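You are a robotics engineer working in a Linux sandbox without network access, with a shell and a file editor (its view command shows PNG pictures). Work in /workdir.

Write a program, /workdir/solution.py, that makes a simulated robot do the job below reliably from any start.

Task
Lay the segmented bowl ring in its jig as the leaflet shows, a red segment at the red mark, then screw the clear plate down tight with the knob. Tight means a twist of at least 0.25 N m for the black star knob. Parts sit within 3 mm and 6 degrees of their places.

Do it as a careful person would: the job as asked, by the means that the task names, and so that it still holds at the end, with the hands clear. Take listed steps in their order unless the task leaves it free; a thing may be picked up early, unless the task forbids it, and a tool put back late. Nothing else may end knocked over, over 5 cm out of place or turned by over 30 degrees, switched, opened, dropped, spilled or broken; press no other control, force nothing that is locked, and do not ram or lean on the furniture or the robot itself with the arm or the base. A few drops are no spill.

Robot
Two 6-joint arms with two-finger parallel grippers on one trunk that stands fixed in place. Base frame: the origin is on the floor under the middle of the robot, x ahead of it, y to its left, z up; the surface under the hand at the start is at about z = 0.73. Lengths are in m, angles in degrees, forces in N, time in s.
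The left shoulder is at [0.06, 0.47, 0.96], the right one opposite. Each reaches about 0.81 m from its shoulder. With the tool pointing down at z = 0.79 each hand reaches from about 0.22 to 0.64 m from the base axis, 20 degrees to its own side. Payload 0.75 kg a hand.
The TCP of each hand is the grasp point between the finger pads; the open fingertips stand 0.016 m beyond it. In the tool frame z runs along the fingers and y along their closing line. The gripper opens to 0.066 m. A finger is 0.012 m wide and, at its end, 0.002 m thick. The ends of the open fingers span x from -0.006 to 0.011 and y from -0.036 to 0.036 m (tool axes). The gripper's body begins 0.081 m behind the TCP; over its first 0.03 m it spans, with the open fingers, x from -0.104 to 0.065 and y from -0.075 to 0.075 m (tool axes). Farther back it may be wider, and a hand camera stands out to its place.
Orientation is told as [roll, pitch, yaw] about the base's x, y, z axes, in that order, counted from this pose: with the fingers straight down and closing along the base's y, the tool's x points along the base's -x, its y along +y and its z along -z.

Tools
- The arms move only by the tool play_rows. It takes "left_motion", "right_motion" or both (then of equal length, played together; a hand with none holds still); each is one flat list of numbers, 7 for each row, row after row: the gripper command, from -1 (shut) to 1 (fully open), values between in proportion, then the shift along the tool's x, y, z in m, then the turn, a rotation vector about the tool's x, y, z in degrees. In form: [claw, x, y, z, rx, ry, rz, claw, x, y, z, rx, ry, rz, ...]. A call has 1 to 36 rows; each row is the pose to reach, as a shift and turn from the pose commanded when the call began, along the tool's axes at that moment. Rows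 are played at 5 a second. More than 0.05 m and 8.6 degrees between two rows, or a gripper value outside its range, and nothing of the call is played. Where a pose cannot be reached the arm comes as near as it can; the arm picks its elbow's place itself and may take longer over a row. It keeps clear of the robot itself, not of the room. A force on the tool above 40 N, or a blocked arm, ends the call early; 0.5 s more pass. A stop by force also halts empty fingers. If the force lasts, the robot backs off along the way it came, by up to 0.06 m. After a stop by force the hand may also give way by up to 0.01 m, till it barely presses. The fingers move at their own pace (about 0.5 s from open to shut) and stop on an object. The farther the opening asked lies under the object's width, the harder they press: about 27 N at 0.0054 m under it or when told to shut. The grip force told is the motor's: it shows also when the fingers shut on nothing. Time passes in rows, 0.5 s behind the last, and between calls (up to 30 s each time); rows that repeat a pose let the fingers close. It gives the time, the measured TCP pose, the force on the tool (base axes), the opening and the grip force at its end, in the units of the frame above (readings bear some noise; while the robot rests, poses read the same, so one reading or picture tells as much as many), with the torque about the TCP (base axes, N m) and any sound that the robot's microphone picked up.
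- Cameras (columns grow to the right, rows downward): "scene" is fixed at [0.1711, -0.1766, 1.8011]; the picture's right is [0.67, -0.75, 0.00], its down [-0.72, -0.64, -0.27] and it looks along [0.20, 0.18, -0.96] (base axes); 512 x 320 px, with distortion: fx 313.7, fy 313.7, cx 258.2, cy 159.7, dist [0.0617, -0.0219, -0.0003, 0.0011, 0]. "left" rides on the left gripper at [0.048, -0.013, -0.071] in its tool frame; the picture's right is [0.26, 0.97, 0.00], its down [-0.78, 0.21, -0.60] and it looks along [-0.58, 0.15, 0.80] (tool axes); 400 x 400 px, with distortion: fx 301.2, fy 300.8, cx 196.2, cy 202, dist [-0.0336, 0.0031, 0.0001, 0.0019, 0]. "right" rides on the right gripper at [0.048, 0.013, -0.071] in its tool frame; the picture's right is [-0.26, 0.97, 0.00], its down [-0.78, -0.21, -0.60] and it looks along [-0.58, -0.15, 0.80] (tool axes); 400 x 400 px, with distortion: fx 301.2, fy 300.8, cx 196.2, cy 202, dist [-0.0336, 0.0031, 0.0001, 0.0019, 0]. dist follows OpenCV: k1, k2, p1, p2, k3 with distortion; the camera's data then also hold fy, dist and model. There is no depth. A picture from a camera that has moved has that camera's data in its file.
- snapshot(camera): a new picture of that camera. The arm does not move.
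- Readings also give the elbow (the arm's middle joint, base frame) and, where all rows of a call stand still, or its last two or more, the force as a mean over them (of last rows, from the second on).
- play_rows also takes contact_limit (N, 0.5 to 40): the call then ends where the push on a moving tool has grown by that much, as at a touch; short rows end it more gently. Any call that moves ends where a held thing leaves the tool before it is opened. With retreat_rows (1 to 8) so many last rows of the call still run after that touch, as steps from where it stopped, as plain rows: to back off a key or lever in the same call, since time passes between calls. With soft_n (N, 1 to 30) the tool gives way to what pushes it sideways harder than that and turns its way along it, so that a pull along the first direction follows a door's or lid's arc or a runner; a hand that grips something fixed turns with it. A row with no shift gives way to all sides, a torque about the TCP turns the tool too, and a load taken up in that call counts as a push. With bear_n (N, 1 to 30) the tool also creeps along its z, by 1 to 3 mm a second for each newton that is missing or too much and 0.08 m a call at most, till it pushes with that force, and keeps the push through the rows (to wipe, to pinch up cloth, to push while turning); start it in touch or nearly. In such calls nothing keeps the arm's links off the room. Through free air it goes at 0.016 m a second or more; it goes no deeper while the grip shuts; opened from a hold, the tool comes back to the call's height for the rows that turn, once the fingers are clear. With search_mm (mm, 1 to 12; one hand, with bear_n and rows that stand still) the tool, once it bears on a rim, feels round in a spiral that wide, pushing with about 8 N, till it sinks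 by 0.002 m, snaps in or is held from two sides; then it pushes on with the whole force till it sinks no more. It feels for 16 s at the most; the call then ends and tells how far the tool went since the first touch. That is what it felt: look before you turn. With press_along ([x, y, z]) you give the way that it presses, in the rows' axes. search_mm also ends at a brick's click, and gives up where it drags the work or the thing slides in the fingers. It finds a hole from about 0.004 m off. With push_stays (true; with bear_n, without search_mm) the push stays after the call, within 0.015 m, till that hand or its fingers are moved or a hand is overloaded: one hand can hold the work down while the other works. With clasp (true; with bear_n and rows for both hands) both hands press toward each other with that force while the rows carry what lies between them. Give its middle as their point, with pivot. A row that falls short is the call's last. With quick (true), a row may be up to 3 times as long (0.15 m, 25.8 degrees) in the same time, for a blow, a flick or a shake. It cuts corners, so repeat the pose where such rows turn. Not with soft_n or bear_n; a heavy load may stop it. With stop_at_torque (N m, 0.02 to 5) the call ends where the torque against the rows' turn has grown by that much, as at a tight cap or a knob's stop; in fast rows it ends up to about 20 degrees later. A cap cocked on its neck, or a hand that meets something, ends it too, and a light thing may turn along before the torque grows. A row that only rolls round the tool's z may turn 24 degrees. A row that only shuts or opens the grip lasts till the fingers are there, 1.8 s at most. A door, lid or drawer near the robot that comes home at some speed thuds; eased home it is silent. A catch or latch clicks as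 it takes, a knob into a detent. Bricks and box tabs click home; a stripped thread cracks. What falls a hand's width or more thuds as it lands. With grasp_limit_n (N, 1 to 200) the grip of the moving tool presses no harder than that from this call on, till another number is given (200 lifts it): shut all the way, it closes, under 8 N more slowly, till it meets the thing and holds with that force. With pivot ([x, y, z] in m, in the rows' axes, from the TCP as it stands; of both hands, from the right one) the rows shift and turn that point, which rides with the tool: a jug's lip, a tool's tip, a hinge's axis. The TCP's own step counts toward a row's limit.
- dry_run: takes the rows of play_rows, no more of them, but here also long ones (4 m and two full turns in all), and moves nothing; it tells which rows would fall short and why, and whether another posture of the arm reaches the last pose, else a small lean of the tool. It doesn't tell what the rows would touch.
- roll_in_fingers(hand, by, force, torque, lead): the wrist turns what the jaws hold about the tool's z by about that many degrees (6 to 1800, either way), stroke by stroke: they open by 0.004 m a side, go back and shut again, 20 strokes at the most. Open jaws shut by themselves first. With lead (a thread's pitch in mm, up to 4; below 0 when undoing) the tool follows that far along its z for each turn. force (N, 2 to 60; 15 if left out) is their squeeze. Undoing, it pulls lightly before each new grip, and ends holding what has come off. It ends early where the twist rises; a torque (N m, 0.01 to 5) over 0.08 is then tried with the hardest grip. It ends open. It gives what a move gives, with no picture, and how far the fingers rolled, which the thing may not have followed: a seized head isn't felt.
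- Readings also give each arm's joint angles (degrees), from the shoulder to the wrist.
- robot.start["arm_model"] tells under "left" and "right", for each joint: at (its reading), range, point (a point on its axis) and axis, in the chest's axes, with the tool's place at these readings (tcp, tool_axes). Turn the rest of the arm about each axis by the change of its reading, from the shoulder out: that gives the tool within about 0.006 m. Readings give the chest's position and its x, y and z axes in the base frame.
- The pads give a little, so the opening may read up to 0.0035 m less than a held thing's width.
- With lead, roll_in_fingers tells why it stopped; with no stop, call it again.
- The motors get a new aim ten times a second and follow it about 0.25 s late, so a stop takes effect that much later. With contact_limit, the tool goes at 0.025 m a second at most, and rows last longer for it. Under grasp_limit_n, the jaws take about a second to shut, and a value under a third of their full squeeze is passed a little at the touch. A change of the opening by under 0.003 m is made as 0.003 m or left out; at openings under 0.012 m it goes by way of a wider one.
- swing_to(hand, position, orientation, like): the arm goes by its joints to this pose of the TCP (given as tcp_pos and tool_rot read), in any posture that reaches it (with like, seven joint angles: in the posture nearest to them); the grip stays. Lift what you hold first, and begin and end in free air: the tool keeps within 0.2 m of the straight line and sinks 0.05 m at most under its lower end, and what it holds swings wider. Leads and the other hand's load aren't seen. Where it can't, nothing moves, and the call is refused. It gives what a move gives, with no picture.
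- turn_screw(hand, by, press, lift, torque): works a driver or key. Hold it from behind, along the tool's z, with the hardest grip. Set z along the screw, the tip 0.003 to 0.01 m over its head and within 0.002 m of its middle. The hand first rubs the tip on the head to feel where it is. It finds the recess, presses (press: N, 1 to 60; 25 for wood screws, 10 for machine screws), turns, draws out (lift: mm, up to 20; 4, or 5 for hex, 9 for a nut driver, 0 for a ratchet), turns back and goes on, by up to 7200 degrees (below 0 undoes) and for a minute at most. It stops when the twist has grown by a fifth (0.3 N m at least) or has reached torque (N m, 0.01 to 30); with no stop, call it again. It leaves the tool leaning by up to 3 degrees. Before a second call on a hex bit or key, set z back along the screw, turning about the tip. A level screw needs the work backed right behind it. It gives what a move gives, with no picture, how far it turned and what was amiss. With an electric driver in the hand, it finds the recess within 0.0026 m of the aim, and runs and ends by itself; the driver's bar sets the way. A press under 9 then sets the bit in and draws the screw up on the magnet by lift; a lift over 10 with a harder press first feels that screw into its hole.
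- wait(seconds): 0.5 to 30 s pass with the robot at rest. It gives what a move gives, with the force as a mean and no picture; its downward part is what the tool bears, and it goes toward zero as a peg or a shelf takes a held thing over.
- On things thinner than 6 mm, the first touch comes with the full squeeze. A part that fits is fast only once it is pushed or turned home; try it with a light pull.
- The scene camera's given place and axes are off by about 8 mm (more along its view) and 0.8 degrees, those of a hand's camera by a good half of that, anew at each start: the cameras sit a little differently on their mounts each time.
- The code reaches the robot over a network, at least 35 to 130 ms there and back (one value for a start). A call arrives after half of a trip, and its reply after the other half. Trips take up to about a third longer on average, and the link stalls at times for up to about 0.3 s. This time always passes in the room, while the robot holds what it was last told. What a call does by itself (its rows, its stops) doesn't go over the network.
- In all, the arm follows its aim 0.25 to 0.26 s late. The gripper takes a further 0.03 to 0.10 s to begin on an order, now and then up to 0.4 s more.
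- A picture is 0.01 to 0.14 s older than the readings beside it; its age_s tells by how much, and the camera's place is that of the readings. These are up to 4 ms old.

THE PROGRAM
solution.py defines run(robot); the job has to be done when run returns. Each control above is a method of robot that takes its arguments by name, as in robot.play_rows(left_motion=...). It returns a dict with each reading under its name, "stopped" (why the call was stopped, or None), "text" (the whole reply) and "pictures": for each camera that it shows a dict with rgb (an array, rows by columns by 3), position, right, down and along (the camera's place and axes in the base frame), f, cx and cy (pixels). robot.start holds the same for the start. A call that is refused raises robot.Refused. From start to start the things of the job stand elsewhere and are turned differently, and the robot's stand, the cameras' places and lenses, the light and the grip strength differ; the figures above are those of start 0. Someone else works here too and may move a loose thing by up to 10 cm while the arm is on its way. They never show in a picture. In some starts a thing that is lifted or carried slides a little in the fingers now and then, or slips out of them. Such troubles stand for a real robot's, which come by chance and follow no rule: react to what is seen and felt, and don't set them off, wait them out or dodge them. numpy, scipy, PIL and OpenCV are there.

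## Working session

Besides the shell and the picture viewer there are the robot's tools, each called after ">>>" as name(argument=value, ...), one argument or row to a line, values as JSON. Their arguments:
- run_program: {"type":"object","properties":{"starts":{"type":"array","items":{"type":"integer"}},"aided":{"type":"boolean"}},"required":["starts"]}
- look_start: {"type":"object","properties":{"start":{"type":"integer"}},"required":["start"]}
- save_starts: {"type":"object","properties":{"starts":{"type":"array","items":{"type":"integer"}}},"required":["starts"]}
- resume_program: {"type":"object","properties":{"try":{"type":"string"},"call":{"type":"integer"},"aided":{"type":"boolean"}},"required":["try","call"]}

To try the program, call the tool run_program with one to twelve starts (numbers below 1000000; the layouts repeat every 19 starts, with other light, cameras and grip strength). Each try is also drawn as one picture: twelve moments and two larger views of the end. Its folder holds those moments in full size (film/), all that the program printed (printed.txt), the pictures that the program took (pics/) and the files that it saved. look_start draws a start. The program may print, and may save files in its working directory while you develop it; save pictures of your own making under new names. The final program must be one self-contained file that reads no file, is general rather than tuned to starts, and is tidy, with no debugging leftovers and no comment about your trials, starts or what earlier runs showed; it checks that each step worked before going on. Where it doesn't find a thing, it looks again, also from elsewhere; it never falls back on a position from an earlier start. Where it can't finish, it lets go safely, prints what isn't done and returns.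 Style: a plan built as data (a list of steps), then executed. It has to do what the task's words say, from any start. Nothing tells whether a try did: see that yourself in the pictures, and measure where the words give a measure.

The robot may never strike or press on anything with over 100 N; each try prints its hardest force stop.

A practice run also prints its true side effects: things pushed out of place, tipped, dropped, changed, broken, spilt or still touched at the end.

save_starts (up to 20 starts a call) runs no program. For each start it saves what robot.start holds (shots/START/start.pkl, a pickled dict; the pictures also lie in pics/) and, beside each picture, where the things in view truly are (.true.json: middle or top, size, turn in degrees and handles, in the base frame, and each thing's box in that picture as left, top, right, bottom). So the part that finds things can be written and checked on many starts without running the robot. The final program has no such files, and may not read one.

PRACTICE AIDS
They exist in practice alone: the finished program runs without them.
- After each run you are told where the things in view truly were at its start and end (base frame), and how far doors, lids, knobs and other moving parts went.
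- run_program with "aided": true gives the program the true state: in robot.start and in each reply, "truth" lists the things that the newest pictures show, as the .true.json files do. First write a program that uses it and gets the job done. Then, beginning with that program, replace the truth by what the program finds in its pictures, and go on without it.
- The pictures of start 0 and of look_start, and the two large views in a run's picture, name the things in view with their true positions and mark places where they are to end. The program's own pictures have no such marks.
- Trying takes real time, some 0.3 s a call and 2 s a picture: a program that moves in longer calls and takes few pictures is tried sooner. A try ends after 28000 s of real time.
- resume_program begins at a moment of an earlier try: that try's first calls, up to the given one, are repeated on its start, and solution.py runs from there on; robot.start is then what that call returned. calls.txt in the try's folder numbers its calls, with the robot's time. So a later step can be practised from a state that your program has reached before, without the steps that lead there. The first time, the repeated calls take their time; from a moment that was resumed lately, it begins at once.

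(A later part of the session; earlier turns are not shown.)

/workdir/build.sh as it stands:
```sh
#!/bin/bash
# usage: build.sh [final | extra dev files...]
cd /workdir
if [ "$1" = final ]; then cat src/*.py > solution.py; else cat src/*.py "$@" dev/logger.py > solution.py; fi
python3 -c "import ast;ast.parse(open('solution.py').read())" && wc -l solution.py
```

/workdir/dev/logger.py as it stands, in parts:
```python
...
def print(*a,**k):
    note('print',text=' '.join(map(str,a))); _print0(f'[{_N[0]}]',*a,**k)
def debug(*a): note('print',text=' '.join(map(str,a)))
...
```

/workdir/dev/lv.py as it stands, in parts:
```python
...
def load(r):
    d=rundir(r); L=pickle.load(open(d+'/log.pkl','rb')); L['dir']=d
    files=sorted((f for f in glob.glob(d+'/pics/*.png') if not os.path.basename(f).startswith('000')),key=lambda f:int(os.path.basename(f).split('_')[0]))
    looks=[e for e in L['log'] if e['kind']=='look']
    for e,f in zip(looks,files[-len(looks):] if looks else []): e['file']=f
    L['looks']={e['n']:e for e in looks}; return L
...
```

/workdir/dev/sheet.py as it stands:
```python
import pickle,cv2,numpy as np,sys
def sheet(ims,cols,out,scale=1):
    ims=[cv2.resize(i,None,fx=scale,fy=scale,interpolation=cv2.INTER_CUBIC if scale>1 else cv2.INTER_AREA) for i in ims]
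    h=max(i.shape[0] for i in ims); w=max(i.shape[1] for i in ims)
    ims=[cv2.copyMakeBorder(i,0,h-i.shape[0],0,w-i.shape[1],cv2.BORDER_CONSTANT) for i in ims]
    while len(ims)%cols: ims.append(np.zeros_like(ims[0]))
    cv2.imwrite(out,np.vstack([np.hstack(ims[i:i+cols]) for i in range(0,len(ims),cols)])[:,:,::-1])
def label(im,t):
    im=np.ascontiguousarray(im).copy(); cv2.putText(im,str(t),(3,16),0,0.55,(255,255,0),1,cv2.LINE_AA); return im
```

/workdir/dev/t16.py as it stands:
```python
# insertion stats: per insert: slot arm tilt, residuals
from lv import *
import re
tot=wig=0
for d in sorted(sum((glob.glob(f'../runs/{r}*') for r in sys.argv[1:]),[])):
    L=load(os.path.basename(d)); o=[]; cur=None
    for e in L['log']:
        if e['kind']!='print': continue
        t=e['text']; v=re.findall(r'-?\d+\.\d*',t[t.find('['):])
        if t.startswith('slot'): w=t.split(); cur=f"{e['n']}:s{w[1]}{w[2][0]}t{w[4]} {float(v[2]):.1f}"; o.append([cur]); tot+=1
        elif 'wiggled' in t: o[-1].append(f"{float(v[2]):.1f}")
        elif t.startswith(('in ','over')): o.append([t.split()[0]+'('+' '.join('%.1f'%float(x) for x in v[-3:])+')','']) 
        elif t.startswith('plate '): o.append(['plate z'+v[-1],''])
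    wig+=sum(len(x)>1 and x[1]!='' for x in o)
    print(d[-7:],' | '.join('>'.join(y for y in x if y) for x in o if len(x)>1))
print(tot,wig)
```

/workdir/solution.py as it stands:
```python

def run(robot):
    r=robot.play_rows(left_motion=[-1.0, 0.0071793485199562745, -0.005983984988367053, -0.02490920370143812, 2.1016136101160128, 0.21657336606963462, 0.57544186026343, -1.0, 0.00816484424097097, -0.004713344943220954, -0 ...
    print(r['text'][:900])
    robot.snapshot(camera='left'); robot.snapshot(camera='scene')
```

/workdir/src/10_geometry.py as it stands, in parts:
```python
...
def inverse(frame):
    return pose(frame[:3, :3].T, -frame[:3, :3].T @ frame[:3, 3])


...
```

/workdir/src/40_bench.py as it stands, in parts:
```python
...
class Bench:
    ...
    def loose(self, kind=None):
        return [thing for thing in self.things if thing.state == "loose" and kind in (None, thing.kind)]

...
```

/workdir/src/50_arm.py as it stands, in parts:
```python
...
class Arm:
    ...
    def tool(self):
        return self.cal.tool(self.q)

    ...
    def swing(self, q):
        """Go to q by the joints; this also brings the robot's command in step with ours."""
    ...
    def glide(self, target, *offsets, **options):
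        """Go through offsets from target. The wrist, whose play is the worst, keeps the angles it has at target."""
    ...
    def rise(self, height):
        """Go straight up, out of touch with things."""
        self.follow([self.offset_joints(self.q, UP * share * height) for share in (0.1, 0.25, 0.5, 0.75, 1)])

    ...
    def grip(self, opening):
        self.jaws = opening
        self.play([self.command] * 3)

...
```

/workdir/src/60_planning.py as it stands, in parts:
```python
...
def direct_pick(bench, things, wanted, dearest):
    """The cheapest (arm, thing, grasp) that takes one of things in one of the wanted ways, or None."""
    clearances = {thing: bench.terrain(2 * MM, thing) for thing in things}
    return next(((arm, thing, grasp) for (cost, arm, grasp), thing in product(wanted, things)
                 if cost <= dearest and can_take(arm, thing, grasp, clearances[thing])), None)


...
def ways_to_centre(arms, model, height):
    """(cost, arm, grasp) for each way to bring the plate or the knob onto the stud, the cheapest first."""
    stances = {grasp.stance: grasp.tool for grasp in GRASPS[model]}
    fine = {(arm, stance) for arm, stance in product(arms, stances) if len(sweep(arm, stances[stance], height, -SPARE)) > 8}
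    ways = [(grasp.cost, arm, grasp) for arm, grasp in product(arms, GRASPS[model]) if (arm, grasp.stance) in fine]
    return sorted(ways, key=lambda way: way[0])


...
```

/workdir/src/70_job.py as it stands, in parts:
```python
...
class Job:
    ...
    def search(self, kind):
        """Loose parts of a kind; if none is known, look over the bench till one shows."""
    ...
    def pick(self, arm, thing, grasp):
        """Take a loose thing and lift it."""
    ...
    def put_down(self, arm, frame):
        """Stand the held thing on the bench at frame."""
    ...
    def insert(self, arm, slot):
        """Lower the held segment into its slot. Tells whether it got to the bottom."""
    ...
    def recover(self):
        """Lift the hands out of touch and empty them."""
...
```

>>> resume_program(
  try="026_start45",
  call=349,
)

```text
start 45: the program ran to its end; ended at 805 s after 3 calls; force stops 0; side effects: ring plate is still touched; picture: runs/027_start45/film.png
truly, at the start (base frame, m): red segment middle [0.456, 0.231, 0.741], turned -114.0 degrees; pale segment middle [0.494, -0.175, 0.741], turned -144.0 degrees; dark segment middle [0.35, 0.041, 0.741], turned -53.0 degrees; pale segment middle [0.347, -0.246, 0.741], turned 65.0 degrees; red segment middle [0.425, -0.381, 0.741], turned -27.0 degrees; pale segment middle [0.339, 0.284, 0.741], turned -57.0 degrees; dark segment middle [0.347, -0.049, 0.741], turned -142.0 degrees; pale segment middle [0.514, 0.129, 0.741], turned 21.0 degrees; red segment middle [0.358, -0.357, 0.741], turned 105.0 degrees; pale segment middle [0.454, 0.367, 0.741], turned -104.0 degrees; dark segment middle [0.604, -0.225, 0.741], turned 120.0 degrees; pale segment middle [0.405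, 0.159, 0.741], turned -140.0 degrees; clear press plate middle [0.601, 0.293, 0.742], turned -93.0 degrees; black star knob middle [0.584, -0.126, 0.742], turned -95.0 degrees; dark wooden button middle [0.415, 0.58, 0.749], turned -90.0 degrees; pale cross head middle [0.565, 0.595, 0.753], turned -12.0 degrees
truly, at the end (base frame, m): red segment middle [0.453, 0.0, 0.756], turned -90.0 degrees; pale segment middle [0.515, -0.062, 0.756], turned 0.0 degrees; dark segment middle [0.484, -0.054, 0.756], turned -30.0 degrees; pale segment middle [0.568, -0.031, 0.756], turned 60.0 degrees; red segment middle [0.546, -0.054, 0.756], turned 30.0 degrees; pale segment middle [0.568, 0.032, 0.756], turned 120.0 degrees; dark segment middle [0.577, 0.0, 0.756], turned 90.0 degrees; pale segment middle [0.461, -0.031, 0.756], turned -60.0 degrees; red segment middle [0.546, 0.054, 0.756], turned 150.0 degrees; pale segment middle [0.462, 0.031, 0.756], turned -120.0 degrees; dark segment middle [0.484, 0.054, 0.756], turned -150.0 degrees; pale segment middle [0.515, 0.062, 0.756], turned -180.0 degrees; clear press plate middle [0.601, 0.294, 0.769], turned -93.0 degrees; black star knob middle [0.584, -0.126, 0.742], turned -95.0 degrees; dark wooden button middle [0.415, 0.58, 0.749], turned -90.0 degrees; ring leaflet middle [0.768, -0.019, 0.863], turned -88.0 degrees
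t: 804.2
left_tcp_pos: [0.5995, 0.3027, 0.7795]
left_tool_rot: [-4.7, 18.1, 84.1]
left_contact_force: [8.9, -2.4, -5.3]
left_wrist_torque: [0.02, -0.13, 0.07]
left_grip_width: 0.0364
left_gripper_force: 31.0
left_joint angles: [11.1, 51.1, 0.0, 65.2, 20.7, 58.7, 85.9]
left_elbow: [0.3259, 0.418, 1.1021]
right_tcp_pos: [0.2755, -0.4695, 0.9922]
right_tool_rot: [-0.1, -0.4, -0.4]
right_contact_force: [1.4, -0.2, 0.2]
right_wrist_torque: [-0.01, -0.01, 0.0]
right_grip_width: 0.0549
right_gripper_force: 0.0
right_joint angles: [0.2, -26.1, 0.0, 128.4, -0.1, 77.4, 0.5]
right_elbow: [-0.0189, -0.47, 1.2561]
left joints allow a turn about the tool's z of: [260.0, -90.0]
chest position: [0.0001, -0.0002, 0.9599]
chest axes: [[1.0, 0.0, 0.0], [0.0, 1.0, 0.0], [0.0, 0.0, 1.0]]
```

```bash
cd /workdir && cat > dev/e12.py <<'E'
def lay_plate(self):
    arm=self.arms[1]; plate=self.bench.loose('plate')[0]
    plan=direct_pick(self.bench,[plate],ways_to_centre(self.arms,FLAT_PLATE,RING_TOP),np.inf); arm,thing,grasp=plan
    self.pick(arm,thing,grasp); frame=thing.frame; target=frame@grasp.tool; rng=np.random.default_rng(0)
    for k in range(120):
        try:
            if not arm.in_step: arm.swing(arm.command)
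            arm.glide(target,UP*10*MM); arm.glide(target,UP*0,free=False)
        except Stopped as e: print(k,'down',str(e)[:120]); continue
        try:
            arm.grip(56*MM); arm.rise(15*MM); arm.glide(target,UP*19*MM); arm.glide(target,UP*rng.uniform(-1,1)*MM,free=False)
            arm.grip(SHUT); z=arm.tool[2,3]
            arm.rise(32*MM)
        except Stopped as e: print(k,'up',str(e)[:120],arm.opening); arm.jaws=SHUT; arm.rise(32*MM)
        if arm.opening<12*MM: print('lost',k); break
    raise SystemError
Job.lay_plate=lay_plate
PLAN=[(t,lay_plate if f.__name__=='lay_plate' else f,*a) for t,f,*a in PLAN]
E
python3 dev/resume.py 026_start45 lay_plate - dev/e12.py
```

```text
1669 solution.py
026_start45 call 343
```

>>> resume_program(
  try="026_start45",
  call=343,
)

```text
start 45: the program ran to its end; ended at 831 s after 25 calls; force stops 0; side effects: none; picture: runs/028_start45/film.png
truly, at the start (base frame, m): red segment middle [0.456, 0.231, 0.741], turned -114.0 degrees; pale segment middle [0.494, -0.175, 0.741], turned -144.0 degrees; dark segment middle [0.35, 0.041, 0.741], turned -53.0 degrees; pale segment middle [0.347, -0.246, 0.741], turned 65.0 degrees; red segment middle [0.425, -0.381, 0.741], turned -27.0 degrees; pale segment middle [0.339, 0.284, 0.741], turned -57.0 degrees; dark segment middle [0.347, -0.049, 0.741], turned -142.0 degrees; pale segment middle [0.514, 0.129, 0.741], turned 21.0 degrees; red segment middle [0.358, -0.357, 0.741], turned 105.0 degrees; pale segment middle [0.454, 0.367, 0.741], turned -104.0 degrees; dark segment middle [0.604, -0.225, 0.741], turned 120.0 degrees; pale segment middle [0.405, 0.159, 0.741], turned -140.0 degrees; clear press plate middle [0.601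, 0.293, 0.742], turned -93.0 degrees; black star knob middle [0.584, -0.126, 0.742], turned -95.0 degrees; dark wooden button middle [0.415, 0.58, 0.749], turned -90.0 degrees; pale cross head middle [0.565, 0.595, 0.753], turned -12.0 degrees
truly, at the end (base frame, m): red segment middle [0.453, 0.0, 0.756], turned -90.0 degrees; pale segment middle [0.515, -0.062, 0.756], turned 0.0 degrees; dark segment middle [0.484, -0.054, 0.756], turned -30.0 degrees; pale segment middle [0.568, -0.031, 0.756], turned 60.0 degrees; red segment middle [0.546, -0.054, 0.756], turned 30.0 degrees; pale segment middle [0.568, 0.032, 0.756], turned 120.0 degrees; dark segment middle [0.577, 0.0, 0.756], turned 90.0 degrees; pale segment middle [0.461, -0.031, 0.756], turned -60.0 degrees; red segment middle [0.546, 0.054, 0.756], turned 150.0 degrees; pale segment middle [0.462, 0.031, 0.756], turned -120.0 degrees; dark segment middle [0.484, 0.054, 0.756], turned -150.0 degrees; pale segment middle [0.515, 0.062, 0.756], turned -180.0 degrees; clear press plate middle [0.604, 0.294, 0.742], turned -92.0 degrees; black star knob middle [0.584, -0.126, 0.742], turned -95.0 degrees; pale cross head middle [0.565, 0.595, 0.753], turned -12.0 degrees; dark wooden button middle [0.415, 0.58, 0.749], turned -90.0 degrees
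[367] 1 up the left arm stopped: stopped in row 6 (left hand): the held thing left the tool; the commanded pose is now the measured 0.0
[368] lost 1
Traceback (most recent call last):
  File "solution.py", line 1665, in run
    try: _run0(_Proxy(robot))
         ~~~~~^^^^^^^^^^^^^^^
  File "solution.py", line 1551, in run
    job.attempt(*step)
    ~~~~~~~~~~~^^^^^^^
  File "solution.py", line 1647, in _attempt
    return _attempt0(s,action,*a)
  File "solution.py", line 1528, in attempt
    return action(self, *arguments)
  File "solution.py", line 1574, in lay_plate
    raise SystemError
SystemError

calls 368 t 831.1 cpu 0
```

```bash
cd /workdir && cat > dev/e12.py <<'E'
def lay_plate(self):
    rng=np.random.default_rng(0); arm=self.arms[1]
    for k in range(40):
        try:
            if not arm.thing:
                plan=direct_pick(self.bench,self.search('plate'),ways_to_centre(self.arms,FLAT_PLATE,RING_TOP),np.inf); arm,thing,grasp=plan
                if k==0: frame=thing.frame
                before=inverse(grasp.tool); self.pick(arm,thing,grasp)
                debug('lifted',k,gap(arm.in_hand,before)/np.r_[[DEG]*3,[MM]*3])
            self.put_down(arm,frame)
        except Trouble as e:
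            print(k,str(e)[:130],arm.opening)
            try: self.recover()
            except Trouble as e: print('rec',e)
    raise SystemError
Job.lay_plate=lay_plate
PLAN=[(t,lay_plate if f.__name__=='lay_plate' else f,*a) for t,f,*a in PLAN]
E
python3 dev/resume.py 026_start45 lay_plate - dev/e12.py; python3 dev/lv.py 026_start45 -g "fit segment_edges check" | awk '{ $2="";$3=""; print}' | python3 -c "
import sys,re
for l in sys.stdin:
    v=[float(x) for x in re.findall(r'-?\d+\.\d*',l[l.find('['):])]
    if max(map(abs,v))>1.6: print(l.strip())"
```

```text
1668 solution.py
026_start45 call 343
88   check_hold<insert<lay<att 40 0.77 d [-0. -0. 0. 0.1 -0. 2.8]
129   check_hold<insert<lay<att 44 0.86 d [ 0. 0. -0. -1.4 -0. 2.7]
255   check_hold<insert<lay<att 30 0.60 d [-0.1 -0.3 -0. 1.9 -0.1 -3. ]
272   check_hold<pick<fetch<lay 29 0.56 d [-0. -0.2 0. 1.5 -0. -3.1]
274   check_hold<insert<lay<att 29 0.56 d [ 0. 0.1 0. 0.4 0. -2.3]
335   check_hold<insert<lay<att 33 0.63 d [-0. -0.5 -0.1 0.4 -0.1 -2.2]
335   check_hold<insert<lay<att 27 0.52 d [ 0. -0.4 -0. 2.1 0. -3.8]
```

>>> resume_program(
  try="026_start45",
  call=343,
)

```text
start 45: the program ran to its end; ended at 1891 s after 636 calls; force stops 0; side effects: none; picture: runs/029_start45/film.png
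truly, at the start (base frame, m): red segment middle [0.456, 0.231, 0.741], turned -114.0 degrees; pale segment middle [0.494, -0.175, 0.741], turned -144.0 degrees; dark segment middle [0.35, 0.041, 0.741], turned -53.0 degrees; pale segment middle [0.347, -0.246, 0.741], turned 65.0 degrees; red segment middle [0.425, -0.381, 0.741], turned -27.0 degrees; pale segment middle [0.339, 0.284, 0.741], turned -57.0 degrees; dark segment middle [0.347, -0.049, 0.741], turned -142.0 degrees; pale segment middle [0.514, 0.129, 0.741], turned 21.0 degrees; red segment middle [0.358, -0.357, 0.741], turned 105.0 degrees; pale segment middle [0.454, 0.367, 0.741], turned -104.0 degrees; dark segment middle [0.604, -0.225, 0.741], turned 120.0 degrees; pale segment middle [0.405, 0.159, 0.741], turned -140.0 degrees; clear press plate middle [0.601, 0.293, 0.742], turned -93.0 degrees; black star knob middle [0.584, -0.126, 0.742], turned -95.0 degrees; dark wooden button middle [0.415, 0.58, 0.749], turned -90.0 degrees; pale cross head middle [0.565, 0.595, 0.753], turned -12.0 degrees
truly, at the end (base frame, m): red segment middle [0.453, 0.0, 0.756], turned -90.0 degrees; pale segment middle [0.515, -0.062, 0.756], turned 0.0 degrees; dark segment middle [0.484, -0.054, 0.756], turned -30.0 degrees; pale segment middle [0.568, -0.031, 0.756], turned 60.0 degrees; red segment middle [0.546, -0.054, 0.756], turned 30.0 degrees; pale segment middle [0.568, 0.032, 0.756], turned 120.0 degrees; dark segment middle [0.577, 0.0, 0.756], turned 90.0 degrees; pale segment middle [0.461, -0.031, 0.756], turned -60.0 degrees; red segment middle [0.546, 0.054, 0.756], turned 150.0 degrees; pale segment middle [0.462, 0.031, 0.756], turned -120.0 degrees; dark segment middle [0.484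, 0.054, 0.756], turned -150.0 degrees; pale segment middle [0.515, 0.062, 0.756], turned -180.0 degrees; clear press plate middle [0.602, 0.293, 0.742], turned -92.0 degrees; black star knob middle [0.584, -0.126, 0.742], turned -95.0 degrees; dark wooden button middle [0.415, 0.58, 0.749], turned -90.0 degrees; ring leaflet middle [0.768, -0.019, 0.863], turned -88.0 degrees
[366] 1 the left arm stopped: stopped in row 4 (left hand): the held thing left the tool; the commanded pose is now the measured one 0.0
[368] LOST plate
[482] 8 the left arm stopped: stopped in row 6 (left hand): the held thing left the tool; the commanded pose is now the measured one 0.0
[484] LOST plate
[584] 14 the left arm stopped: stopped in row 6 (left hand): the held thing left the tool; the commanded pose is now the measured one 0.0
[586] LOST plate
[870] 33 the left arm stopped: stopped in row 4 (left hand): the held thing left the tool; the commanded pose is now the measured one 0.0
[872] LOST plate
Traceback (most recent call last):
  File "solution.py", line 1664, in run
    try: _run0(_Proxy(robot))
         ~~~~~^^^^^^^^^^^^^^^
  File "solution.py", line 1551, in run
    job.attempt(*step)
    ~~~~~~~~~~~^^^^^^^
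  File "solution.py", line 1646, in _attempt
    return _attempt0(s,action,*a)
  File "solution.py", line 1528, in attempt
    return action(self, *arguments)
  File "solution.py", line 1573, in lay_plate
    raise SystemError
SystemError

calls 979 t 1891.2 cpu 45
```

```bash
cd /workdir && python3 dev/lv.py 029_start45 -g "lifted" | cut -c1-80 | awk '{printf "%s; ", $0}' | sed 's/PRINT lifted//g; s/  */ /g'; echo; python3 dev/lv.py 029_start45 -g " exc" | cut -c1-150
```

```text
351 0 [0.05 0.13 0.02 0.18 0.06 1.14]; 365 1 [ 0.04 0.01 0.01 -0.03 0.05 1.05]; 399 2 [ 0.05 -0.12 0.02 -0.12 0.07 1.01]; 413 3 [ 0.05 0.1 0.02 -0.28 0.07 1. ]; 427 4 [ 0.05 0.04 0.02 -0.62 0.07 0.89]; 441 5 [ 0.05 0.05 0.02 -0.65 0.07 0.83]; 455 6 [ 0.05 0.07 0.02 -0.6 0.07 0.92]; 469 7 [0.05 0.03 0.02 0.61 0.07 1.22]; 515 9 [0.04 0.05 0.01 0.15 0.06 1.11]; 529 10 [ 0.02 0.08 0.01 -0.5 0.04 0.82]; 543 11 [ 0.04 0.06 0.01 -0.32 0.05 0.93]; 557 12 [ 0.05 -0.06 0.02 -0.4 0.07 0.86]; 571 13 [ 0.03 0.09 0.01 -0.55 0.04 0.82]; 617 15 [ 0.04 -0.06 0.01 0.26 0.06 1.17]; 631 16 [ 0.02 0. 0.01 -0.95 0.04 0.7 ]; 645 17 [ 0.03 0.04 0.01 -0.77 0.04 0.77]; 659 18 [ 0.05 0.04 0.02 -0.07 0.06 1. ]; 673 19 [ 0.03 0.06 0.01 -0.89 0.05 0.69]; 687 20 [ 0.04 0.13 0.01 -1.16 0.05 0.61]; 701 21 [ 0.04 0.03 0.01 -0.28 0.06 0.93]; 715 22 [ 0.03 0.04 0.01 -0.64 0.05 0.78]; 729 23 [ 0.04 -0.07 0.01 -0.34 0.06 0.91]; 743 24 [ 0.03 -0. 0.01 -1.12 0.05 0.93]; 757 25 [ 0.03 0.1 0.01 -0.65 0.04 0.92]; 771 26 [ 0.03 0.1 0.01 -0.7 0.05 0.82]; 785 27 [ 0.04 -0.17 0.01 -0.35 0.05 0.94]; 799 28 [ 0.04 0.06 0.01 -0.83 0.06 0.76]; 813 29 [ 0.03 -0.04 0.01 -0.21 0.05 1.39]; 827 30 [ 0.03 0.14 0.01 -1.45 0.05 1.75]; 841 31 [ 0.05 0.09 0.02 -0.67 0.06 0.84]; 855 32 [ 0.04 -0.01 0.01 -0.79 0.06 1.51]; 869 33 [ 0.05 0.1 0.02 -0.31 0.07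 0.97]; 903 34 [ 0.05 -0.05 0.02 -0.47 0.07 0.84]; 917 35 [ 0.03 0.14 0.01 -1.06 0.05 0.59]; 931 36 [ 0.05 -0.03 0.02 -0.44 0.06 0.87]; 945 37 [ 0.05 0.02 0.02 -0.72 0.07 1.77]; 959 38 [ 0.04 0.01 0.02 -0.08 0.06 0.99]; 973 39 [ 0.05 0.01 0.02 -0.5 0.06 0.83]; 
366 l travel<put_down<lay_plate<attempt      at [ 89.9 293.   56.9] miss [-0.1 -1.1  0.1  3.1 -0.4  9.2] exc
482 l rise<pick<lay_plate<attempt            at [ 88.4 293.3  41.8] miss [-0.   0.1 -0.2 -0.6  0.  -0.4] exc
584 l rise<pick<lay_plate<attempt            at [ 89.1 292.8  43.3] miss [-0.   0.   0.2 -0.6  0.   0.6] exc
870 l travel<put_down<lay_plate<attempt      at [ 90.2 292.2  55.5] miss [-0.2 -0.9  0.   3.4 -0.9  7.8] exc
```

```bash
cd /workdir && cat > solution.py <<'E'
def run(robot):
    def show(r):
        print(r['t'],r['left_joint angles'],r['left_tcp_pos'],r['left_tool_rot'],r['left_contact_force'],r['left_grip_width'],[ (k,v) for k,v in r.items() if 'reach' in k or 'stopped' in k])
    show(robot.start)
    show(robot.play_rows(left_motion=[0.5758,0,0,0,0,0,0]*3))
    show(robot.play_rows(left_motion=[0.5758,0,0,0,0,0,0]*3))
    print(robot.dry_run(left_motion=[0.5758,0,0,-0.02,0,0,0])['text'][:400])
    for k in range(4): show(robot.play_rows(left_motion=[0.5758,0,0,-0.012,-0.6,-0.35,0]*2))
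E
sed -n 536,538p runs/026_start46/calls.txt; grep -n "Trying\|stopped" runs/026_start46/printed.txt | head -3 | cut -c1-100
```

```text
536 1150.7 s play_rows
537 1152.1 s play_rows
538 1154.0 s play_rows
1:[82] Trying again: the red part was not where it had been
3:[537] Trying again: the left arm stopped: left hand out of reach, approached as far as the arm can
5:[555] Trying again: the left arm stopped: stopped in row 5 (left hand): the force on the tool pass
```

>>> resume_program(
  try="026_start46",
  call=536,
)

```text
start 46: the program ran to its end; ended at 1158 s after 7 calls; force stops 0; side effects: ring knob is still touched; picture: runs/030_start46/film.png
truly, at the start (base frame, m): red segment middle [0.43, 0.334, 0.741], turned -146.0 degrees; pale segment middle [0.333, -0.1, 0.741], turned 45.0 degrees; dark segment middle [0.276, 0.102, 0.741], turned -88.0 degrees; pale segment middle [0.32, -0.17, 0.741], turned 11.0 degrees; red segment middle [0.459, -0.178, 0.741], turned 8.0 degrees; pale segment middle [0.3, 0.463, 0.741], turned -53.0 degrees; dark segment middle [0.289, -0.025, 0.741], turned 123.0 degrees; pale segment middle [0.328, 0.353, 0.741], turned 85.0 degrees; red segment middle [0.301, -0.253, 0.741], turned 145.0 degrees; pale segment middle [0.342, 0.292, 0.741], turned 75.0 degrees; dark segment middle [0.451, -0.104, 0.741], turned 161.0 degrees; pale segment middle [0.392, 0.18, 0.741], turned -40.0 degrees; clear press plate middle [0.568, 0.318, 0.742], turned -98.0 degrees; black star knob middle [0.517, -0.137, 0.742], turned -86.0 degrees; long pale square blank middle [0.65, 0.53, 1.288], turned -88.0 degrees; timber offcut middle [0.7, 0.29, 1.28], turned -94.0 degrees
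truly, at the end (base frame, m): red segment middle [0.403, 0.051, 0.756], turned -90.0 degrees; pale segment middle [0.464, -0.012, 0.756], turned 0.0 degrees; pale segment middle [0.412, 0.081, 0.756], turned -120.0 degrees; dark segment middle [0.434, -0.003, 0.756], turned -30.0 degrees; dark segment middle [0.434, 0.104, 0.756], turned -150.0 degrees; pale segment middle [0.411, 0.02, 0.756], turned -60.0 degrees; clear press plate middle [0.464, 0.051, 0.779], turned 127.0 degrees; ring leaflet middle [0.687, -0.012, 0.863], turned -88.0 degrees
1150.7 [45.3, 57.9, 0.0, 40.9, 1.9, 81.1, -61.9] [0.4652, 0.0508, 0.8237] [-0.7, -1.8, -106.9] [2.8, -1.7, 10.1] 0.0374 [('stopped', None)]
1152.1 [45.3, 57.9, 0.0, 40.8, 1.9, 81.1, -61.9] [0.4652, 0.0509, 0.8239] [-0.7, -1.8, -106.9] [-4.6, 5.1, -1.6] 0.0515 [('stopped', None), ('left hand out of reach, approached as far as the arm can', 'row 1 (row 1: the arm is stretched; short by 0.0 m and 3.0 degrees)')]
1153.3 [45.3, 57.9, 0.0, 40.8, 1.9, 81.1, -61.9] [0.4653, 0.0508, 0.8241] [-0.7, -1.8, -106.9] [-3.5, 4.2, -0.2] 0.0515 [('stopped', None)]
every row is in reach
1154.5 [45.4, 57.9, 0.0, 44.3, 1.9, 78.7, -62.0] [0.4598, 0.0555, 0.806] [-1.7, -1.3, -106.9] [9.0, -8.7, -1.4] 0.0515 [('stopped', None)]
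1155.5 [45.4, 56.1, 0.0, 46.1, 1.9, 77.9, -62.0] [0.4594, 0.056, 0.8153] [-0.9, -1.7, -106.9] [9.3, -8.9, -3.4] 0.0517 [('stopped', None)]
1156.5 [45.4, 55.5, 0.0, 47.1, 1.9, 77.2, -62.0] [0.4584, 0.0566, 0.8153] [-0.8, -1.7, -106.9] [16.2, -15.9, -9.3] 0.053 [('stopped', None)]
1157.5 [45.4, 55.3, 0.0, 47.5, 1.9, 77.0, -62.2] [0.458, 0.0571, 0.8154] [-0.8, -1.8, -107.1] [23.9, -23.7, -10.1] 0.054 [('stopped', None)]
```

```bash
cd /workdir && python3 - <<'E'
import sys; sys.path.insert(0,'/workdir/dev'); sys.argv=['x']
from lv import *
for d in sorted(glob.glob('../runs/026*')):
    L=load(os.path.basename(d)); n=[e['n'] for e in L['log'] if e['kind']=='print' and e['text'].startswith('twist')]
    n=536 if d.endswith('46') else n[-1]
    C={e['n']:e for e in L['log'] if e['kind']=='call'}; F={e['n']:e for e in L['log'] if e['kind']=='follow'}
    s=F[n]['arm']; q=lambda k:np.delete(C[k]['r'][s+'_joint angles'],2)*JOINT_SENSE[s]
    print(d[-2:],s[0],'cmd-q',F[n]['command']/DEG-q(n),'open dq',q(n+1)-q(n),'rise miss',F[n+2]['miss']/U, (F[n+2]['q']-F[n+2]['goal'])/DEG)
E
```

```text
38 r cmd-q [-0.3 -3.6 -1.8 -0.3  2.   2.3] open dq [-0.1 -0.7 -0.5 -0.3  1.4  2.2] rise miss [-0.2  0.3  0.  -0.4 -0.9 -2.4] [-0.   0.2 -0.   0.   0.1 -0.1]
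39 r cmd-q [ 0.   0.2 -0.4  0.3 -0.5  2.4] open dq [ 0.1  0.   0.  -0.2  0.   0.1] rise miss [-0.2  0.2 -0.2  0.1 -0.2 -1.3] [-0.   0.3 -0.3  0.1  0.3  0.2]
40 r cmd-q [-0.2 -3.3 -0.1  0.2  0.1  2. ] open dq [ 0.  -0.4  0.   0.   0.2  2.1] rise miss [-0.1 -0.  -0.2 -0.6  1.2  0.3] [ 0.2  0.1 -0.3 -0.1  0.2  0.4]
41 r cmd-q [-0.  -0.4 -1.  -0.2  0.5  2. ] open dq [ 0.   0.  -0.1  0.2  0.   0. ] rise miss [0.3 0.2 0.1 0.2 2.3 0.8] [-0.   0.6 -1.3  0.5  0.6 -0.3]
42 r cmd-q [-0.7 -3.6 -0.7 -0.4  1.   2.1] open dq [-0.4 -1.1  0.2 -0.6  0.3  1.9] rise miss [-0.   0.   0.  -0.2 -0.5 -0.3] [-0.  -0.1  0.2  0.  -0.1 -0.1]
43 r cmd-q [-0.1 -0.5  0.   0.2  0.1  2.5] open dq [0.  0.  0.  0.  0.  2.5] rise miss [-0.  -0.   0.1 -0.8 -0.2  0.5] [ 0.1 -0.2  0.3 -0.  -0.1 -0.1]
44 r cmd-q [-0.3 -3.6  0.2 -0.2  0.7  2.5] open dq [-0.2 -0.1 -0.2 -0.3  1.2  2.2] rise miss [-0.2  0.1 -0.1 -2.1 -2.   2.3] [ 0.  -0.8  1.2 -0.1 -0.1  0.1]
45 l cmd-q [ 0.  -3.  -0.4 -0.   0.5  1.7] open dq [ 0.3  0.   0.  -0.3  0.3  2.5] rise miss [ 0.5  0.4 -0.1 -1.   1.4 -6.5] [ 0.   0.6 -0.   0.1  0.1  0.1]
46 l cmd-q [-0.2 -0.1 -0.2 -0.2 -0.1  2.6] open dq [ 0.   0.  -0.1  0.   0.   0. ] rise miss [  1.9   1.6  -0.3  -7.3   6.5 -48.5] [-0.1  2.6  4.3  0.2 -4.4  0.2]
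47 r cmd-q [-0.2  0.1  0.3  0.5 -0.4  2.4] open dq [ 0.   0.6  0.1  0.  -0.1  2.4] rise miss [-0.1  0.1 -0.   0.  -0.3  0.3] [ 0.   0.  -0.1 -0.1  0.2  0.1]
48 r cmd-q [-0.1 -0.5  0.1  0.  -0.   2.5] open dq [-0.1  0.2  0.   0.1  0.   2. ] rise miss [ 0.1 -0.  -0.1  1.   0.5  0.6] [-0.1  0.1 -0.3  0.1  0.1 -0. ]
49 r cmd-q [ 0.3 -1.   0.1 -0.3 -0.1  1.6] open dq [ 0.   0.  -0.1  0.   0.2  0.1] rise miss [-0.   0.4  0.  -0.7  1.2 -2.5] [ 0.   0.6 -0.7  0.3  0.4 -0.1]
```

```bash
cd /workdir && cat > dev/t21.py <<'E'
from lv import *
import collections
S=collections.defaultdict(list)
for d in sorted(sum((glob.glob(f'../runs/{r}*') for r in sys.argv[1:]),[])):
    L=load(os.path.basename(d)); F=[e for e in L['log'] if e['kind']=='follow']
    for i,e in enumerate(F):
        w='<'.join(e['who'].split('<')[:3]); err=(e['q']-e['goal'])/DEG
        if w.startswith(('rise','travel')):
            S[w].append(err)
            if max(abs(err[2]),abs(err[4]))>1.15 and not e['stop']:
                nx=[f for f in F[i+1:] if f['arm']==e['arm'] and f['who'].startswith('travel')][:2]
                print(d[-2:],e['n'],e['arm'][0],w,err,'next',*[(f['q']-f['goal'])/DEG for f in nx])
for w,v in S.items(): v=np.array(v); print(f'{w:36}',len(v),v.mean(0),v.std(0))
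E
python3 dev/t21.py 026 | cut -c1-170
```

```text
41 614 r rise<screw_down<attempt [-0.   0.6 -1.3  0.5  0.6 -0.3] next [-0.  -0.4 -0.1 -0.   0.2 -0.2]
42 272 l rise<let_go<lay [ 0.   1.1 -1.7 -0.1  1.3  0.1] next [-0.  -0.3  0.6  0.5 -0.6 -0.5] [-0.   0.2 -0.2 -0.   0.2 -0.3]
44 46 l travel<look_at<calibrate [-0.1 -0.2 -1.4 -0.1  1.1  0.6] next [-0.1 -0.4  0.2 -0.   0.   0.2] [ 0.   0.3  0.   0.1  0.2 -0.2]
44 617 r rise<screw_down<attempt [ 0.  -0.8  1.2 -0.1 -0.1  0.1] next [ 0.5 -0.4  0.2 -0.1  0.   0.5]
46 538 l rise<recover<attempt [-0.1  2.6  4.3  0.2 -4.4  0.2] next [-0.6  3.9  2.8 -0.5 -4.   1.1] [-45.2  75.7 -68.7  -3.1 -12.2 -75.7]
46 541 l travel<screw_down<attempt [-0.6  3.9  2.8 -0.5 -4.   1.1] next [-45.2  75.7 -68.7  -3.1 -12.2 -75.7] [ 0.2 -1.9 -0.5 -0.   1.2  0.1]
46 553 l rise<screw_down<attempt [ 0.   2.7  2.9  0.  -3.6 -0. ] next [-45.2  75.7 -68.7  -3.1 -12.2 -75.7] [ 0.2 -1.9 -0.5 -0.   1.2  0.1]
46 554 l rise<recover<withdraw [-0.1  2.5  2.3 -0.2 -4.5 -0. ] next [-45.2  75.7 -68.7  -3.1 -12.2 -75.7] [ 0.2 -1.9 -0.5 -0.   1.2  0.1]
46 560 l travel<park<withdraw [ 0.2 -1.9 -0.5 -0.   1.2  0.1] next
49 367 r rise<pick<fetch [ 0.   1.5 -1.9  0.1  1.  -0.1] next [-0.1 -0.1  0.7 -0.1 -0.3  0.2] [-0.1 -0.1  0.1  0.1 -0.3 -0.1]
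travel<look_at<calibrate             168 [ 0.   0.  -0.  -0.   0.1  0. ] [0.1 0.3 0.4 0.3 0.3 0.3]
travel<look_at<inspect               82 [-0. -0. -0.  0.  0. -0.] [0.1 0.2 0.3 0.2 0.2 0.3]
travel<park<look_at                  15 [ 0.  -0.4  0.   0.  -0.   0. ] [0.2 0.2 0.1 0.1 0.2 0.2]
travel<park<pick                     125 [ 0.  -0.5  0.1  0.   0.  -0. ] [0.2 0.2 0.2 0.2 0.2 0.3]
travel<pick<fetch                    207 [-0. -0. -0. -0. -0. -0.] [0.1 0.2 0.3 0.2 0.2 0.3]
rise<pick<fetch                      203 [ 0.   0.4 -0.1  0.   0.1 -0. ] [0.1 0.4 0.3 0.2 0.2 0.2]
travel<insert<lay                    150 [-0.   0.2 -0.   0.   0.1  0. ] [0.1 0.3 0.4 0.2 0.3 0.2]
rise<let_go<lay                      144 [-0.   0.1 -0.1  0.   0.2 -0. ] [0.  0.3 0.4 0.1 0.2 0.1]
travel<put_down<fetch                33 [-0.   0.   0.1 -0.  -0.1 -0. ] [0.1 0.2 0.3 0.2 0.2 0.3]
rise<let_go<put_down                 35 [-0.   0.1 -0.1  0.   0.1 -0. ] [0.1 0.2 0.3 0.1 0.2 0.1]
travel<onto_stud<lay_plate           12 [-0.   0.4 -0.1 -0.   0.2  0. ] [0.1 0.2 0.3 0.1 0.2 0.2]
rise<lay_plate<attempt               12 [-0.  -0.2 -0.2  0.   0.2 -0. ] [0.  0.2 0.4 0.1 0.2 0.1]
travel<onto_stud<start_knob          12 [ 0.1  0.1  0.  -0.1 -0.1  0. ] [0.1 0.3 0.5 0.1 0.2 0.1]
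rise<start_knob<attempt              12 [ 0.  -0.1  0.1  0.   0.1 -0. ] [0.  0.3 0.3 0.1 0.1 0.1]
travel<screw_down<attempt            13 [-0.   0.5 -0.1 -0.  -0.2  0.1] [0.2 1.  0.9 0.2 1.1 0.3]
rise<screw_down<attempt              12 [ 0.   0.3  0.1  0.1 -0.1  0. ] [0.1 0.8 1.  0.2 1.1 0.2]
travel<park<withdraw                 13 [-3.4  5.2 -5.2 -0.2 -0.9 -5.8] [12.1 20.4 18.4  0.9  3.3 20.2]
travel<look_at<find_jig              3 [ 0.   0.2 -0.1 -0.  -0.1  0.1] [0.  0.2 0.4 0.1 0.1 0.1]
rise<insert<lay                      6 [-0.   0.2 -0.3  0.   0.2 -0. ] [0.  0.2 0.2 0.1 0.2 0.1]
rise<recover<attempt                 7 [-0.1  1.6  0.3 -0.  -0.9 -0.1] [0.1 2.  1.8 0.2 1.6 0.3]
travel<put_down<recover              2 [ 0.1  0.1  0.4 -0.  -0.3  0.4] [0.  0.4 0.  0.1 0.  0.1]
travel<park<screw_down               2 [ 0.1 -0.4 -0.2 -0.1  0.2  0.3] [0.2 0.  0.1 0.1 0.1 0.2]
rise<recover<withdraw                1 [-0.1  2.5  2.3 -0.2 -4.5 -0. ] [0. 0. 0. 0. 0. 0.]
```

```bash
cd /workdir && cat > solution.py <<'E'
def run(robot):
    def show(r):
        print(r['t'],r['left_joint angles'],r['left_tcp_pos'],r['left_tool_rot'],r['left_contact_force'],r['left_grip_width'],[ (k,v) for k,v in r.items() if 'reach' in k or ('stopped' in k and v)])
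    show(robot.play_rows(left_motion=[0.5758,0,0,0,0,0,0]*3))
    show(robot.play_rows(left_motion=[1,0,0,0,0,0,0]*3))
    for k in range(3): show(robot.play_rows(left_motion=[1,0,0,-0.001,0,0,0]*2))
    for k in range(4): show(robot.play_rows(left_motion=[1,0,0,-0.012,-0.9,-0.5,0]*2))
E
```

```text
(no output)
```

>>> resume_program(
  try="026_start46",
  call=536,
)

```text
start 46: the program ran to its end; ended at 1161 s after 9 calls; force stops 0; side effects: none; picture: runs/031_start46/film.png
truly, at the start (base frame, m): red segment middle [0.43, 0.334, 0.741], turned -146.0 degrees; pale segment middle [0.333, -0.1, 0.741], turned 45.0 degrees; dark segment middle [0.276, 0.102, 0.741], turned -88.0 degrees; pale segment middle [0.32, -0.17, 0.741], turned 11.0 degrees; red segment middle [0.459, -0.178, 0.741], turned 8.0 degrees; pale segment middle [0.3, 0.463, 0.741], turned -53.0 degrees; dark segment middle [0.289, -0.025, 0.741], turned 123.0 degrees; pale segment middle [0.328, 0.353, 0.741], turned 85.0 degrees; red segment middle [0.301, -0.253, 0.741], turned 145.0 degrees; pale segment middle [0.342, 0.292, 0.741], turned 75.0 degrees; dark segment middle [0.451, -0.104, 0.741], turned 161.0 degrees; pale segment middle [0.392, 0.18, 0.741], turned -40.0 degrees; clear press plate middle [0.568, 0.318, 0.742], turned -98.0 degrees; black star knob middle [0.517, -0.137, 0.742], turned -86.0 degrees; long pale square blank middle [0.65, 0.53, 1.288], turned -88.0 degrees; timber offcut middle [0.7, 0.29, 1.28], turned -94.0 degrees
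truly, at the end (base frame, m): red segment middle [0.403, 0.051, 0.756], turned -90.0 degrees; pale segment middle [0.464, -0.012, 0.756], turned 0.0 degrees; dark segment middle [0.527, 0.05, 0.756], turned 90.0 degrees; pale segment middle [0.519, 0.019, 0.756], turned 60.0 degrees; red segment middle [0.496, 0.104, 0.756], turned 150.0 degrees; pale segment middle [0.412, 0.081, 0.756], turned -120.0 degrees; dark segment middle [0.434, -0.003, 0.756], turned -30.0 degrees; pale segment middle [0.519, 0.081, 0.756], turned 120.0 degrees; red segment middle [0.496, -0.003, 0.756], turned 30.0 degrees; pale segment middle [0.465, 0.112, 0.756], turned 180.0 degrees; dark segment middle [0.434, 0.104, 0.756], turned -150.0 degrees; pale segment middle [0.411, 0.02, 0.756], turned -60.0 degrees; clear press plate middle [0.464, 0.051, 0.779], turned 127.0 degrees; black star knob middle [0.466, 0.05, 0.803], turned 74.0 degrees; ring leaflet middle [0.687, -0.012, 0.863], turned -88.0 degrees
1152.1 [45.3, 57.9, 0.0, 40.8, 1.9, 81.1, -61.9] [0.4652, 0.0509, 0.8239] [-0.7, -1.8, -106.9] [-4.6, 5.1, -1.6] 0.0515 [('left hand out of reach, approached as far as the arm can', 'row 1 (row 1: the arm is stretched; short by 0.0 m and 3.0 degrees)')]
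1153.5 [45.3, 57.9, 0.0, 40.8, 1.9, 81.2, -61.9] [0.4653, 0.0508, 0.8241] [-0.7, -1.8, -106.9] [-3.9, 4.6, -0.3] 0.0655 []
1154.5 [45.4, 57.9, 0.0, 44.0, 1.9, 78.3, -62.0] [0.4617, 0.0537, 0.8071] [-1.1, -1.6, -106.9] [5.8, -5.5, 0.1] 0.0655 []
1155.6 [45.4, 57.9, 0.0, 44.1, 1.9, 78.3, -62.0] [0.4614, 0.0538, 0.8068] [-1.2, -1.5, -106.9] [5.3, -5.3, 0.8] 0.0655 []
1156.6 [45.4, 57.9, 0.0, 44.2, 1.9, 78.3, -62.0] [0.4613, 0.0542, 0.8064] [-1.2, -1.5, -106.9] [6.5, -4.8, -0.4] 0.0655 []
1157.6 [45.4, 56.8, 0.0, 46.0, 2.0, 77.5, -62.0] [0.4594, 0.0556, 0.8085] [-1.1, -1.6, -106.9] [7.8, -7.5, -1.8] 0.0655 []
1158.6 [45.4, 54.9, 0.0, 47.3, 2.0, 77.0, -62.0] [0.4597, 0.0552, 0.821] [-0.2, -2.1, -106.9] [8.8, -7.8, -1.7] 0.0655 []
1159.6 [45.4, 52.9, 0.0, 48.8, 2.0, 76.4, -62.0] [0.4595, 0.0559, 0.8329] [0.7, -2.6, -106.9] [7.4, -7.8, -1.0] 0.0655 []
1160.6 [45.4, 50.9, 0.0, 50.3, 2.0, 76.0, -62.0] [0.4588, 0.0563, 0.8453] [1.6, -3.1, -106.9] [8.1, -8.3, -1.7] 0.0655 []
```

```bash
cd /workdir
python3 dev/t16.py 026 | cut -c1-260; python3 dev/t19.py 026 | grep -v "^-\|^5 \|^20 5" | cut -c1-130
```

```text
start38 over(-0.8 -0.4 1.8) | in(0.4 0.2 -5.2) | plate z36.23 | over(0.7 1.3 4.1) | in(-0.6 0.9 -1.4)
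start39 223:s9lt0 3.0>0.4 | over(-1.2 0.8 3.2) | in(-0.1 0.0 -2.2) | plate z36.21 | over(-0.9 -0.7 1.9) | in(-0.6 0.8 -1.4)
start40 189:s7rt2 5.3>2.0 | 316:s1rt0 10.2>10.2>10.2 | 325:s1rt0 8.2>8.2>8.1 | 334:s1rt0 7.2>7.2>7.3 | over(-0.6 -0.4 3.3) | in(0.2 0.3 -5.4) | plate z37.41 | over(-0.5 -0.6 3.5) | in(-0.0 0.9 -1.1)
start41 over(-0.8 1.5 1.9) | in(-0.5 -0.4 -2.4) | plate z35.77 | over(-1.4 -1.8 -0.3) | in(0.2 -1.3 -0.1)
start42 132:s6rt0 3.8>-0.3 | 169:s10rt0 4.1>0.9 | 229:s9lt0 3.4>0.4 | 269:s11lt0 3.2>1.3 | over(-1.1 -1.2 2.6) | in(0.5 0.1 -6.3) | plate z36.53 | over(0.4 0.0 3.6) | in(0.4 0.1 0.6)
start43 166:s10lt0 3.3>1.8 | 226:s9lt0 3.1>3.5>-0.4 | 262:s3rt0 3.8>3.6>0.8 | over(-0.6 0.7 3.4) | in(0.5 0.2 -2.6) | plate z37.2 | over(-0.5 0.0 2.1) | in(-1.1 1.1 -1.7)
start44 199:s7rt14 6.6>4.8>0.8 | 255:s9rt0 5.2>2.6 | 349:s1rt0 3.7>4.0>3.3 | 358:s1rt0 3.8>2.9>1.2 | over(-0.7 -0.9 3.2) | in(0.6 0.2 -5.0) | plate z37.55 | over(-0.4 -0.7 4.2) | in(0.1 0.4 -0.9)
start45 91:s4rt0 3.5>4.5>11.5 | 186:s2rt0 4.0>3.6>-0.4 | over(0.5 -0.1 3.5) | in(-0.1 -0.7 5.6) | in(-0.0 -0.2 -0.6) | plate z37.86 | over(-0.3 -1.0 2.2) | in(-0.3 0.2 -1.6)
start46 168:s2lt0 3.5>-0.7 | over(-0.4 0.2 2.1) | in(0.3 -0.7 -5.2) | plate z36.66 | over(0.2 -1.1 2.5) | in(-0.3 -0.3 -1.7)
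start47 122:s8rt0 3.7>-0.2 | over(-1.3 -0.5 3.6) | in(0.3 0.6 -2.5) | plate z37.23 | over(-0.2 0.1 2.9) | in(-0.4 0.7 -1.4)
start48 184:s10rt0 3.2>0.1 | 282:s11lt0 3.2>-0.4 | over(-0.4 -0.5 5.2) | in(-0.3 0.1 -3.0) | plate z37.79 | over(-0.6 -0.7 2.6) | in(-0.1 0.7 -1.5)
start49 71:s0rt0 3.3>0.5 | 160:s2rt0 3.5>3.5>0.1 | 374:s1rt0 4.3>5.4>4.8 | over(-0.2 -0.7 3.5) | in(-1.1 -0.6 -4.1) | plate z36.74 | over(0.6 0.0 5.0) | in(0.7 0.7 0.8)
150 25
39 223 9 l 0 0 1 76 tip [ 0.6  0.2 -2.2] yaw,roll [0.3 0. ] seg [1.  1.2 2.9] fy 1.4 z 3.04
40 189 7 r 2 -16 -1 32 tip [ 2.   0.1 -3.6] yaw,roll [ 0. -0.] seg [ 0.4 -0.7  5.7] fy -0.8 z 5.33
40 316 1 r 0 -18 -1 42 tip [ 1.9  0.1 -1.7] yaw,roll [-0. -0.] seg [ 1.4  5.  10.9] fy 5.2 z 10.2
40 325 1 r 0 -19 -1 38 tip [ 0.3  0.1 -1.3] yaw,roll [-0.1 -0. ] seg [2.1 3.9 9. ] fy 4.1 z 8.23
40 334 1 r 0 -19 -1 34 tip [-0.3  0.2  0.3] yaw,roll [-0.1 -0. ] seg [2.1 3.6 7.6] fy 3.8 z 7.2
42 132 6 r 0 -20 -1 43 tip [4.5 0.1 0.9] yaw,roll [-0.1 -0. ] seg [ 0.6 -1.   3.6] fy -0.9 z 3.81
42 169 10 r 0 -10 1 70 tip [ 0.4 -0.  -4.3] yaw,roll [-0.1 -0. ] seg [-3.  -0.4  4.2] fy -0.5 z 4.11
42 229 9 l 0 -15 1 39 tip [-3.3  0.2 -1.7] yaw,roll [ 0. -0.] seg [0.4 1.1 3.1] fy 1.2 z 3.35
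42 269 11 l 0 -10 -1 69 tip [ 1.1 -0.1  1.4] yaw,roll [0.1 0.1] seg [-0.1  1.2  3.1] fy 1.1 z 3.21
43 166 10 l 0 0 1 81 tip [-0.9  0.  -1.8] yaw,roll [-0.  -0.1] seg [-0.2  0.8  3.3] fy 0.8 z 3.27
43 226 9 l 0 0 1 81 tip [-0.   0.2 -0.9] yaw,roll [ 0.1 -0.1] seg [-0.5  0.7  3.2] fy 0.8 z 3.12
43 262 3 r 0 -10 -1 88 tip [ 1.9  0.2 -1.1] yaw,roll [-0.1 -0.1] seg [0.9 0.  3.5] fy 0.2 z 3.79
44 199 7 r 14 -5 -1 70 tip [ 2.2  0.1 -1.2] yaw,roll [-0.1 -0. ] seg [ 0.7 -0.9  9.4] fy -1.1 z 6.63
44 255 9 r 0 -15 1 39 tip [-3.4 -0.1  0.4] yaw,roll [-0.1  0. ] seg [-0.8 -1.7  5.2] fy -1.8 z 5.25
44 349 1 r 0 -16 -1 43 tip [ 4.7  0.1 -0.8] yaw,roll [-0. -0.] seg [-1.4  1.7  4.2] fy 1.8 z 3.69
44 358 1 r 0 -16 -1 45 tip [ 4.7  0.2 -1. ] yaw,roll [-0.1 -0. ] seg [-0.9  1.   3.8] fy 1.2 z 3.81
45 91 4 r 0 -15 -1 40 tip [ 2.6 -0.   1.7] yaw,roll [-0.  0.] seg [ 1.8 -0.1  3.5] fy -0.1 z 3.45
45 186 2 r 0 4 1 75 tip [ 0.  -0.  -3.5] yaw,roll [-0.  0.] seg [-0.2  1.8  4. ] fy 1.8 z 3.98
46 168 2 l 0 -5 -1 62 tip [-0.8 -0.  -0.8] yaw,roll [-0.1  0.1] seg [ 1.1 -1.1  3.7] fy -1.1 z 3.46
47 122 8 r 0 -20 1 48 tip [-3.8 -0.1  0.5] yaw,roll [-0.  0.] seg [-0.3 -0.7  3.3] fy -0.8 z 3.68
48 184 10 r 0 4 1 80 tip [ 0.7 -0.  -0.1] yaw,roll [-0.  0.] seg [-1.4 -1.   3.7] fy -1.0 z 3.25
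48 282 11 l 0 -15 -1 79 tip [ 3.6 -0.3  1. ] yaw,roll [0.2 0. ] seg [-0.1  1.2  3. ] fy 1.0 z 3.17
49 71 0 r 0 0 1 69 tip [ 1.1  0.  -1.5] yaw,roll [0.  0.1] seg [-1.3  0.6  3.2] fy 0.7 z 3.31
49 160 2 r 0 0 1 87 tip [ 0.1 -0.  -2.1] yaw,roll [-0.   0.1] seg [0.2 1.1 3.4] fy 1.1 z 3.52
49 374 1 r 0 -15 -1 83 tip [3.6 0.2 0.2] yaw,roll [-0.3 -0. ] seg [-1.4  1.2  4.3] fy 1.5 z 4.29
```

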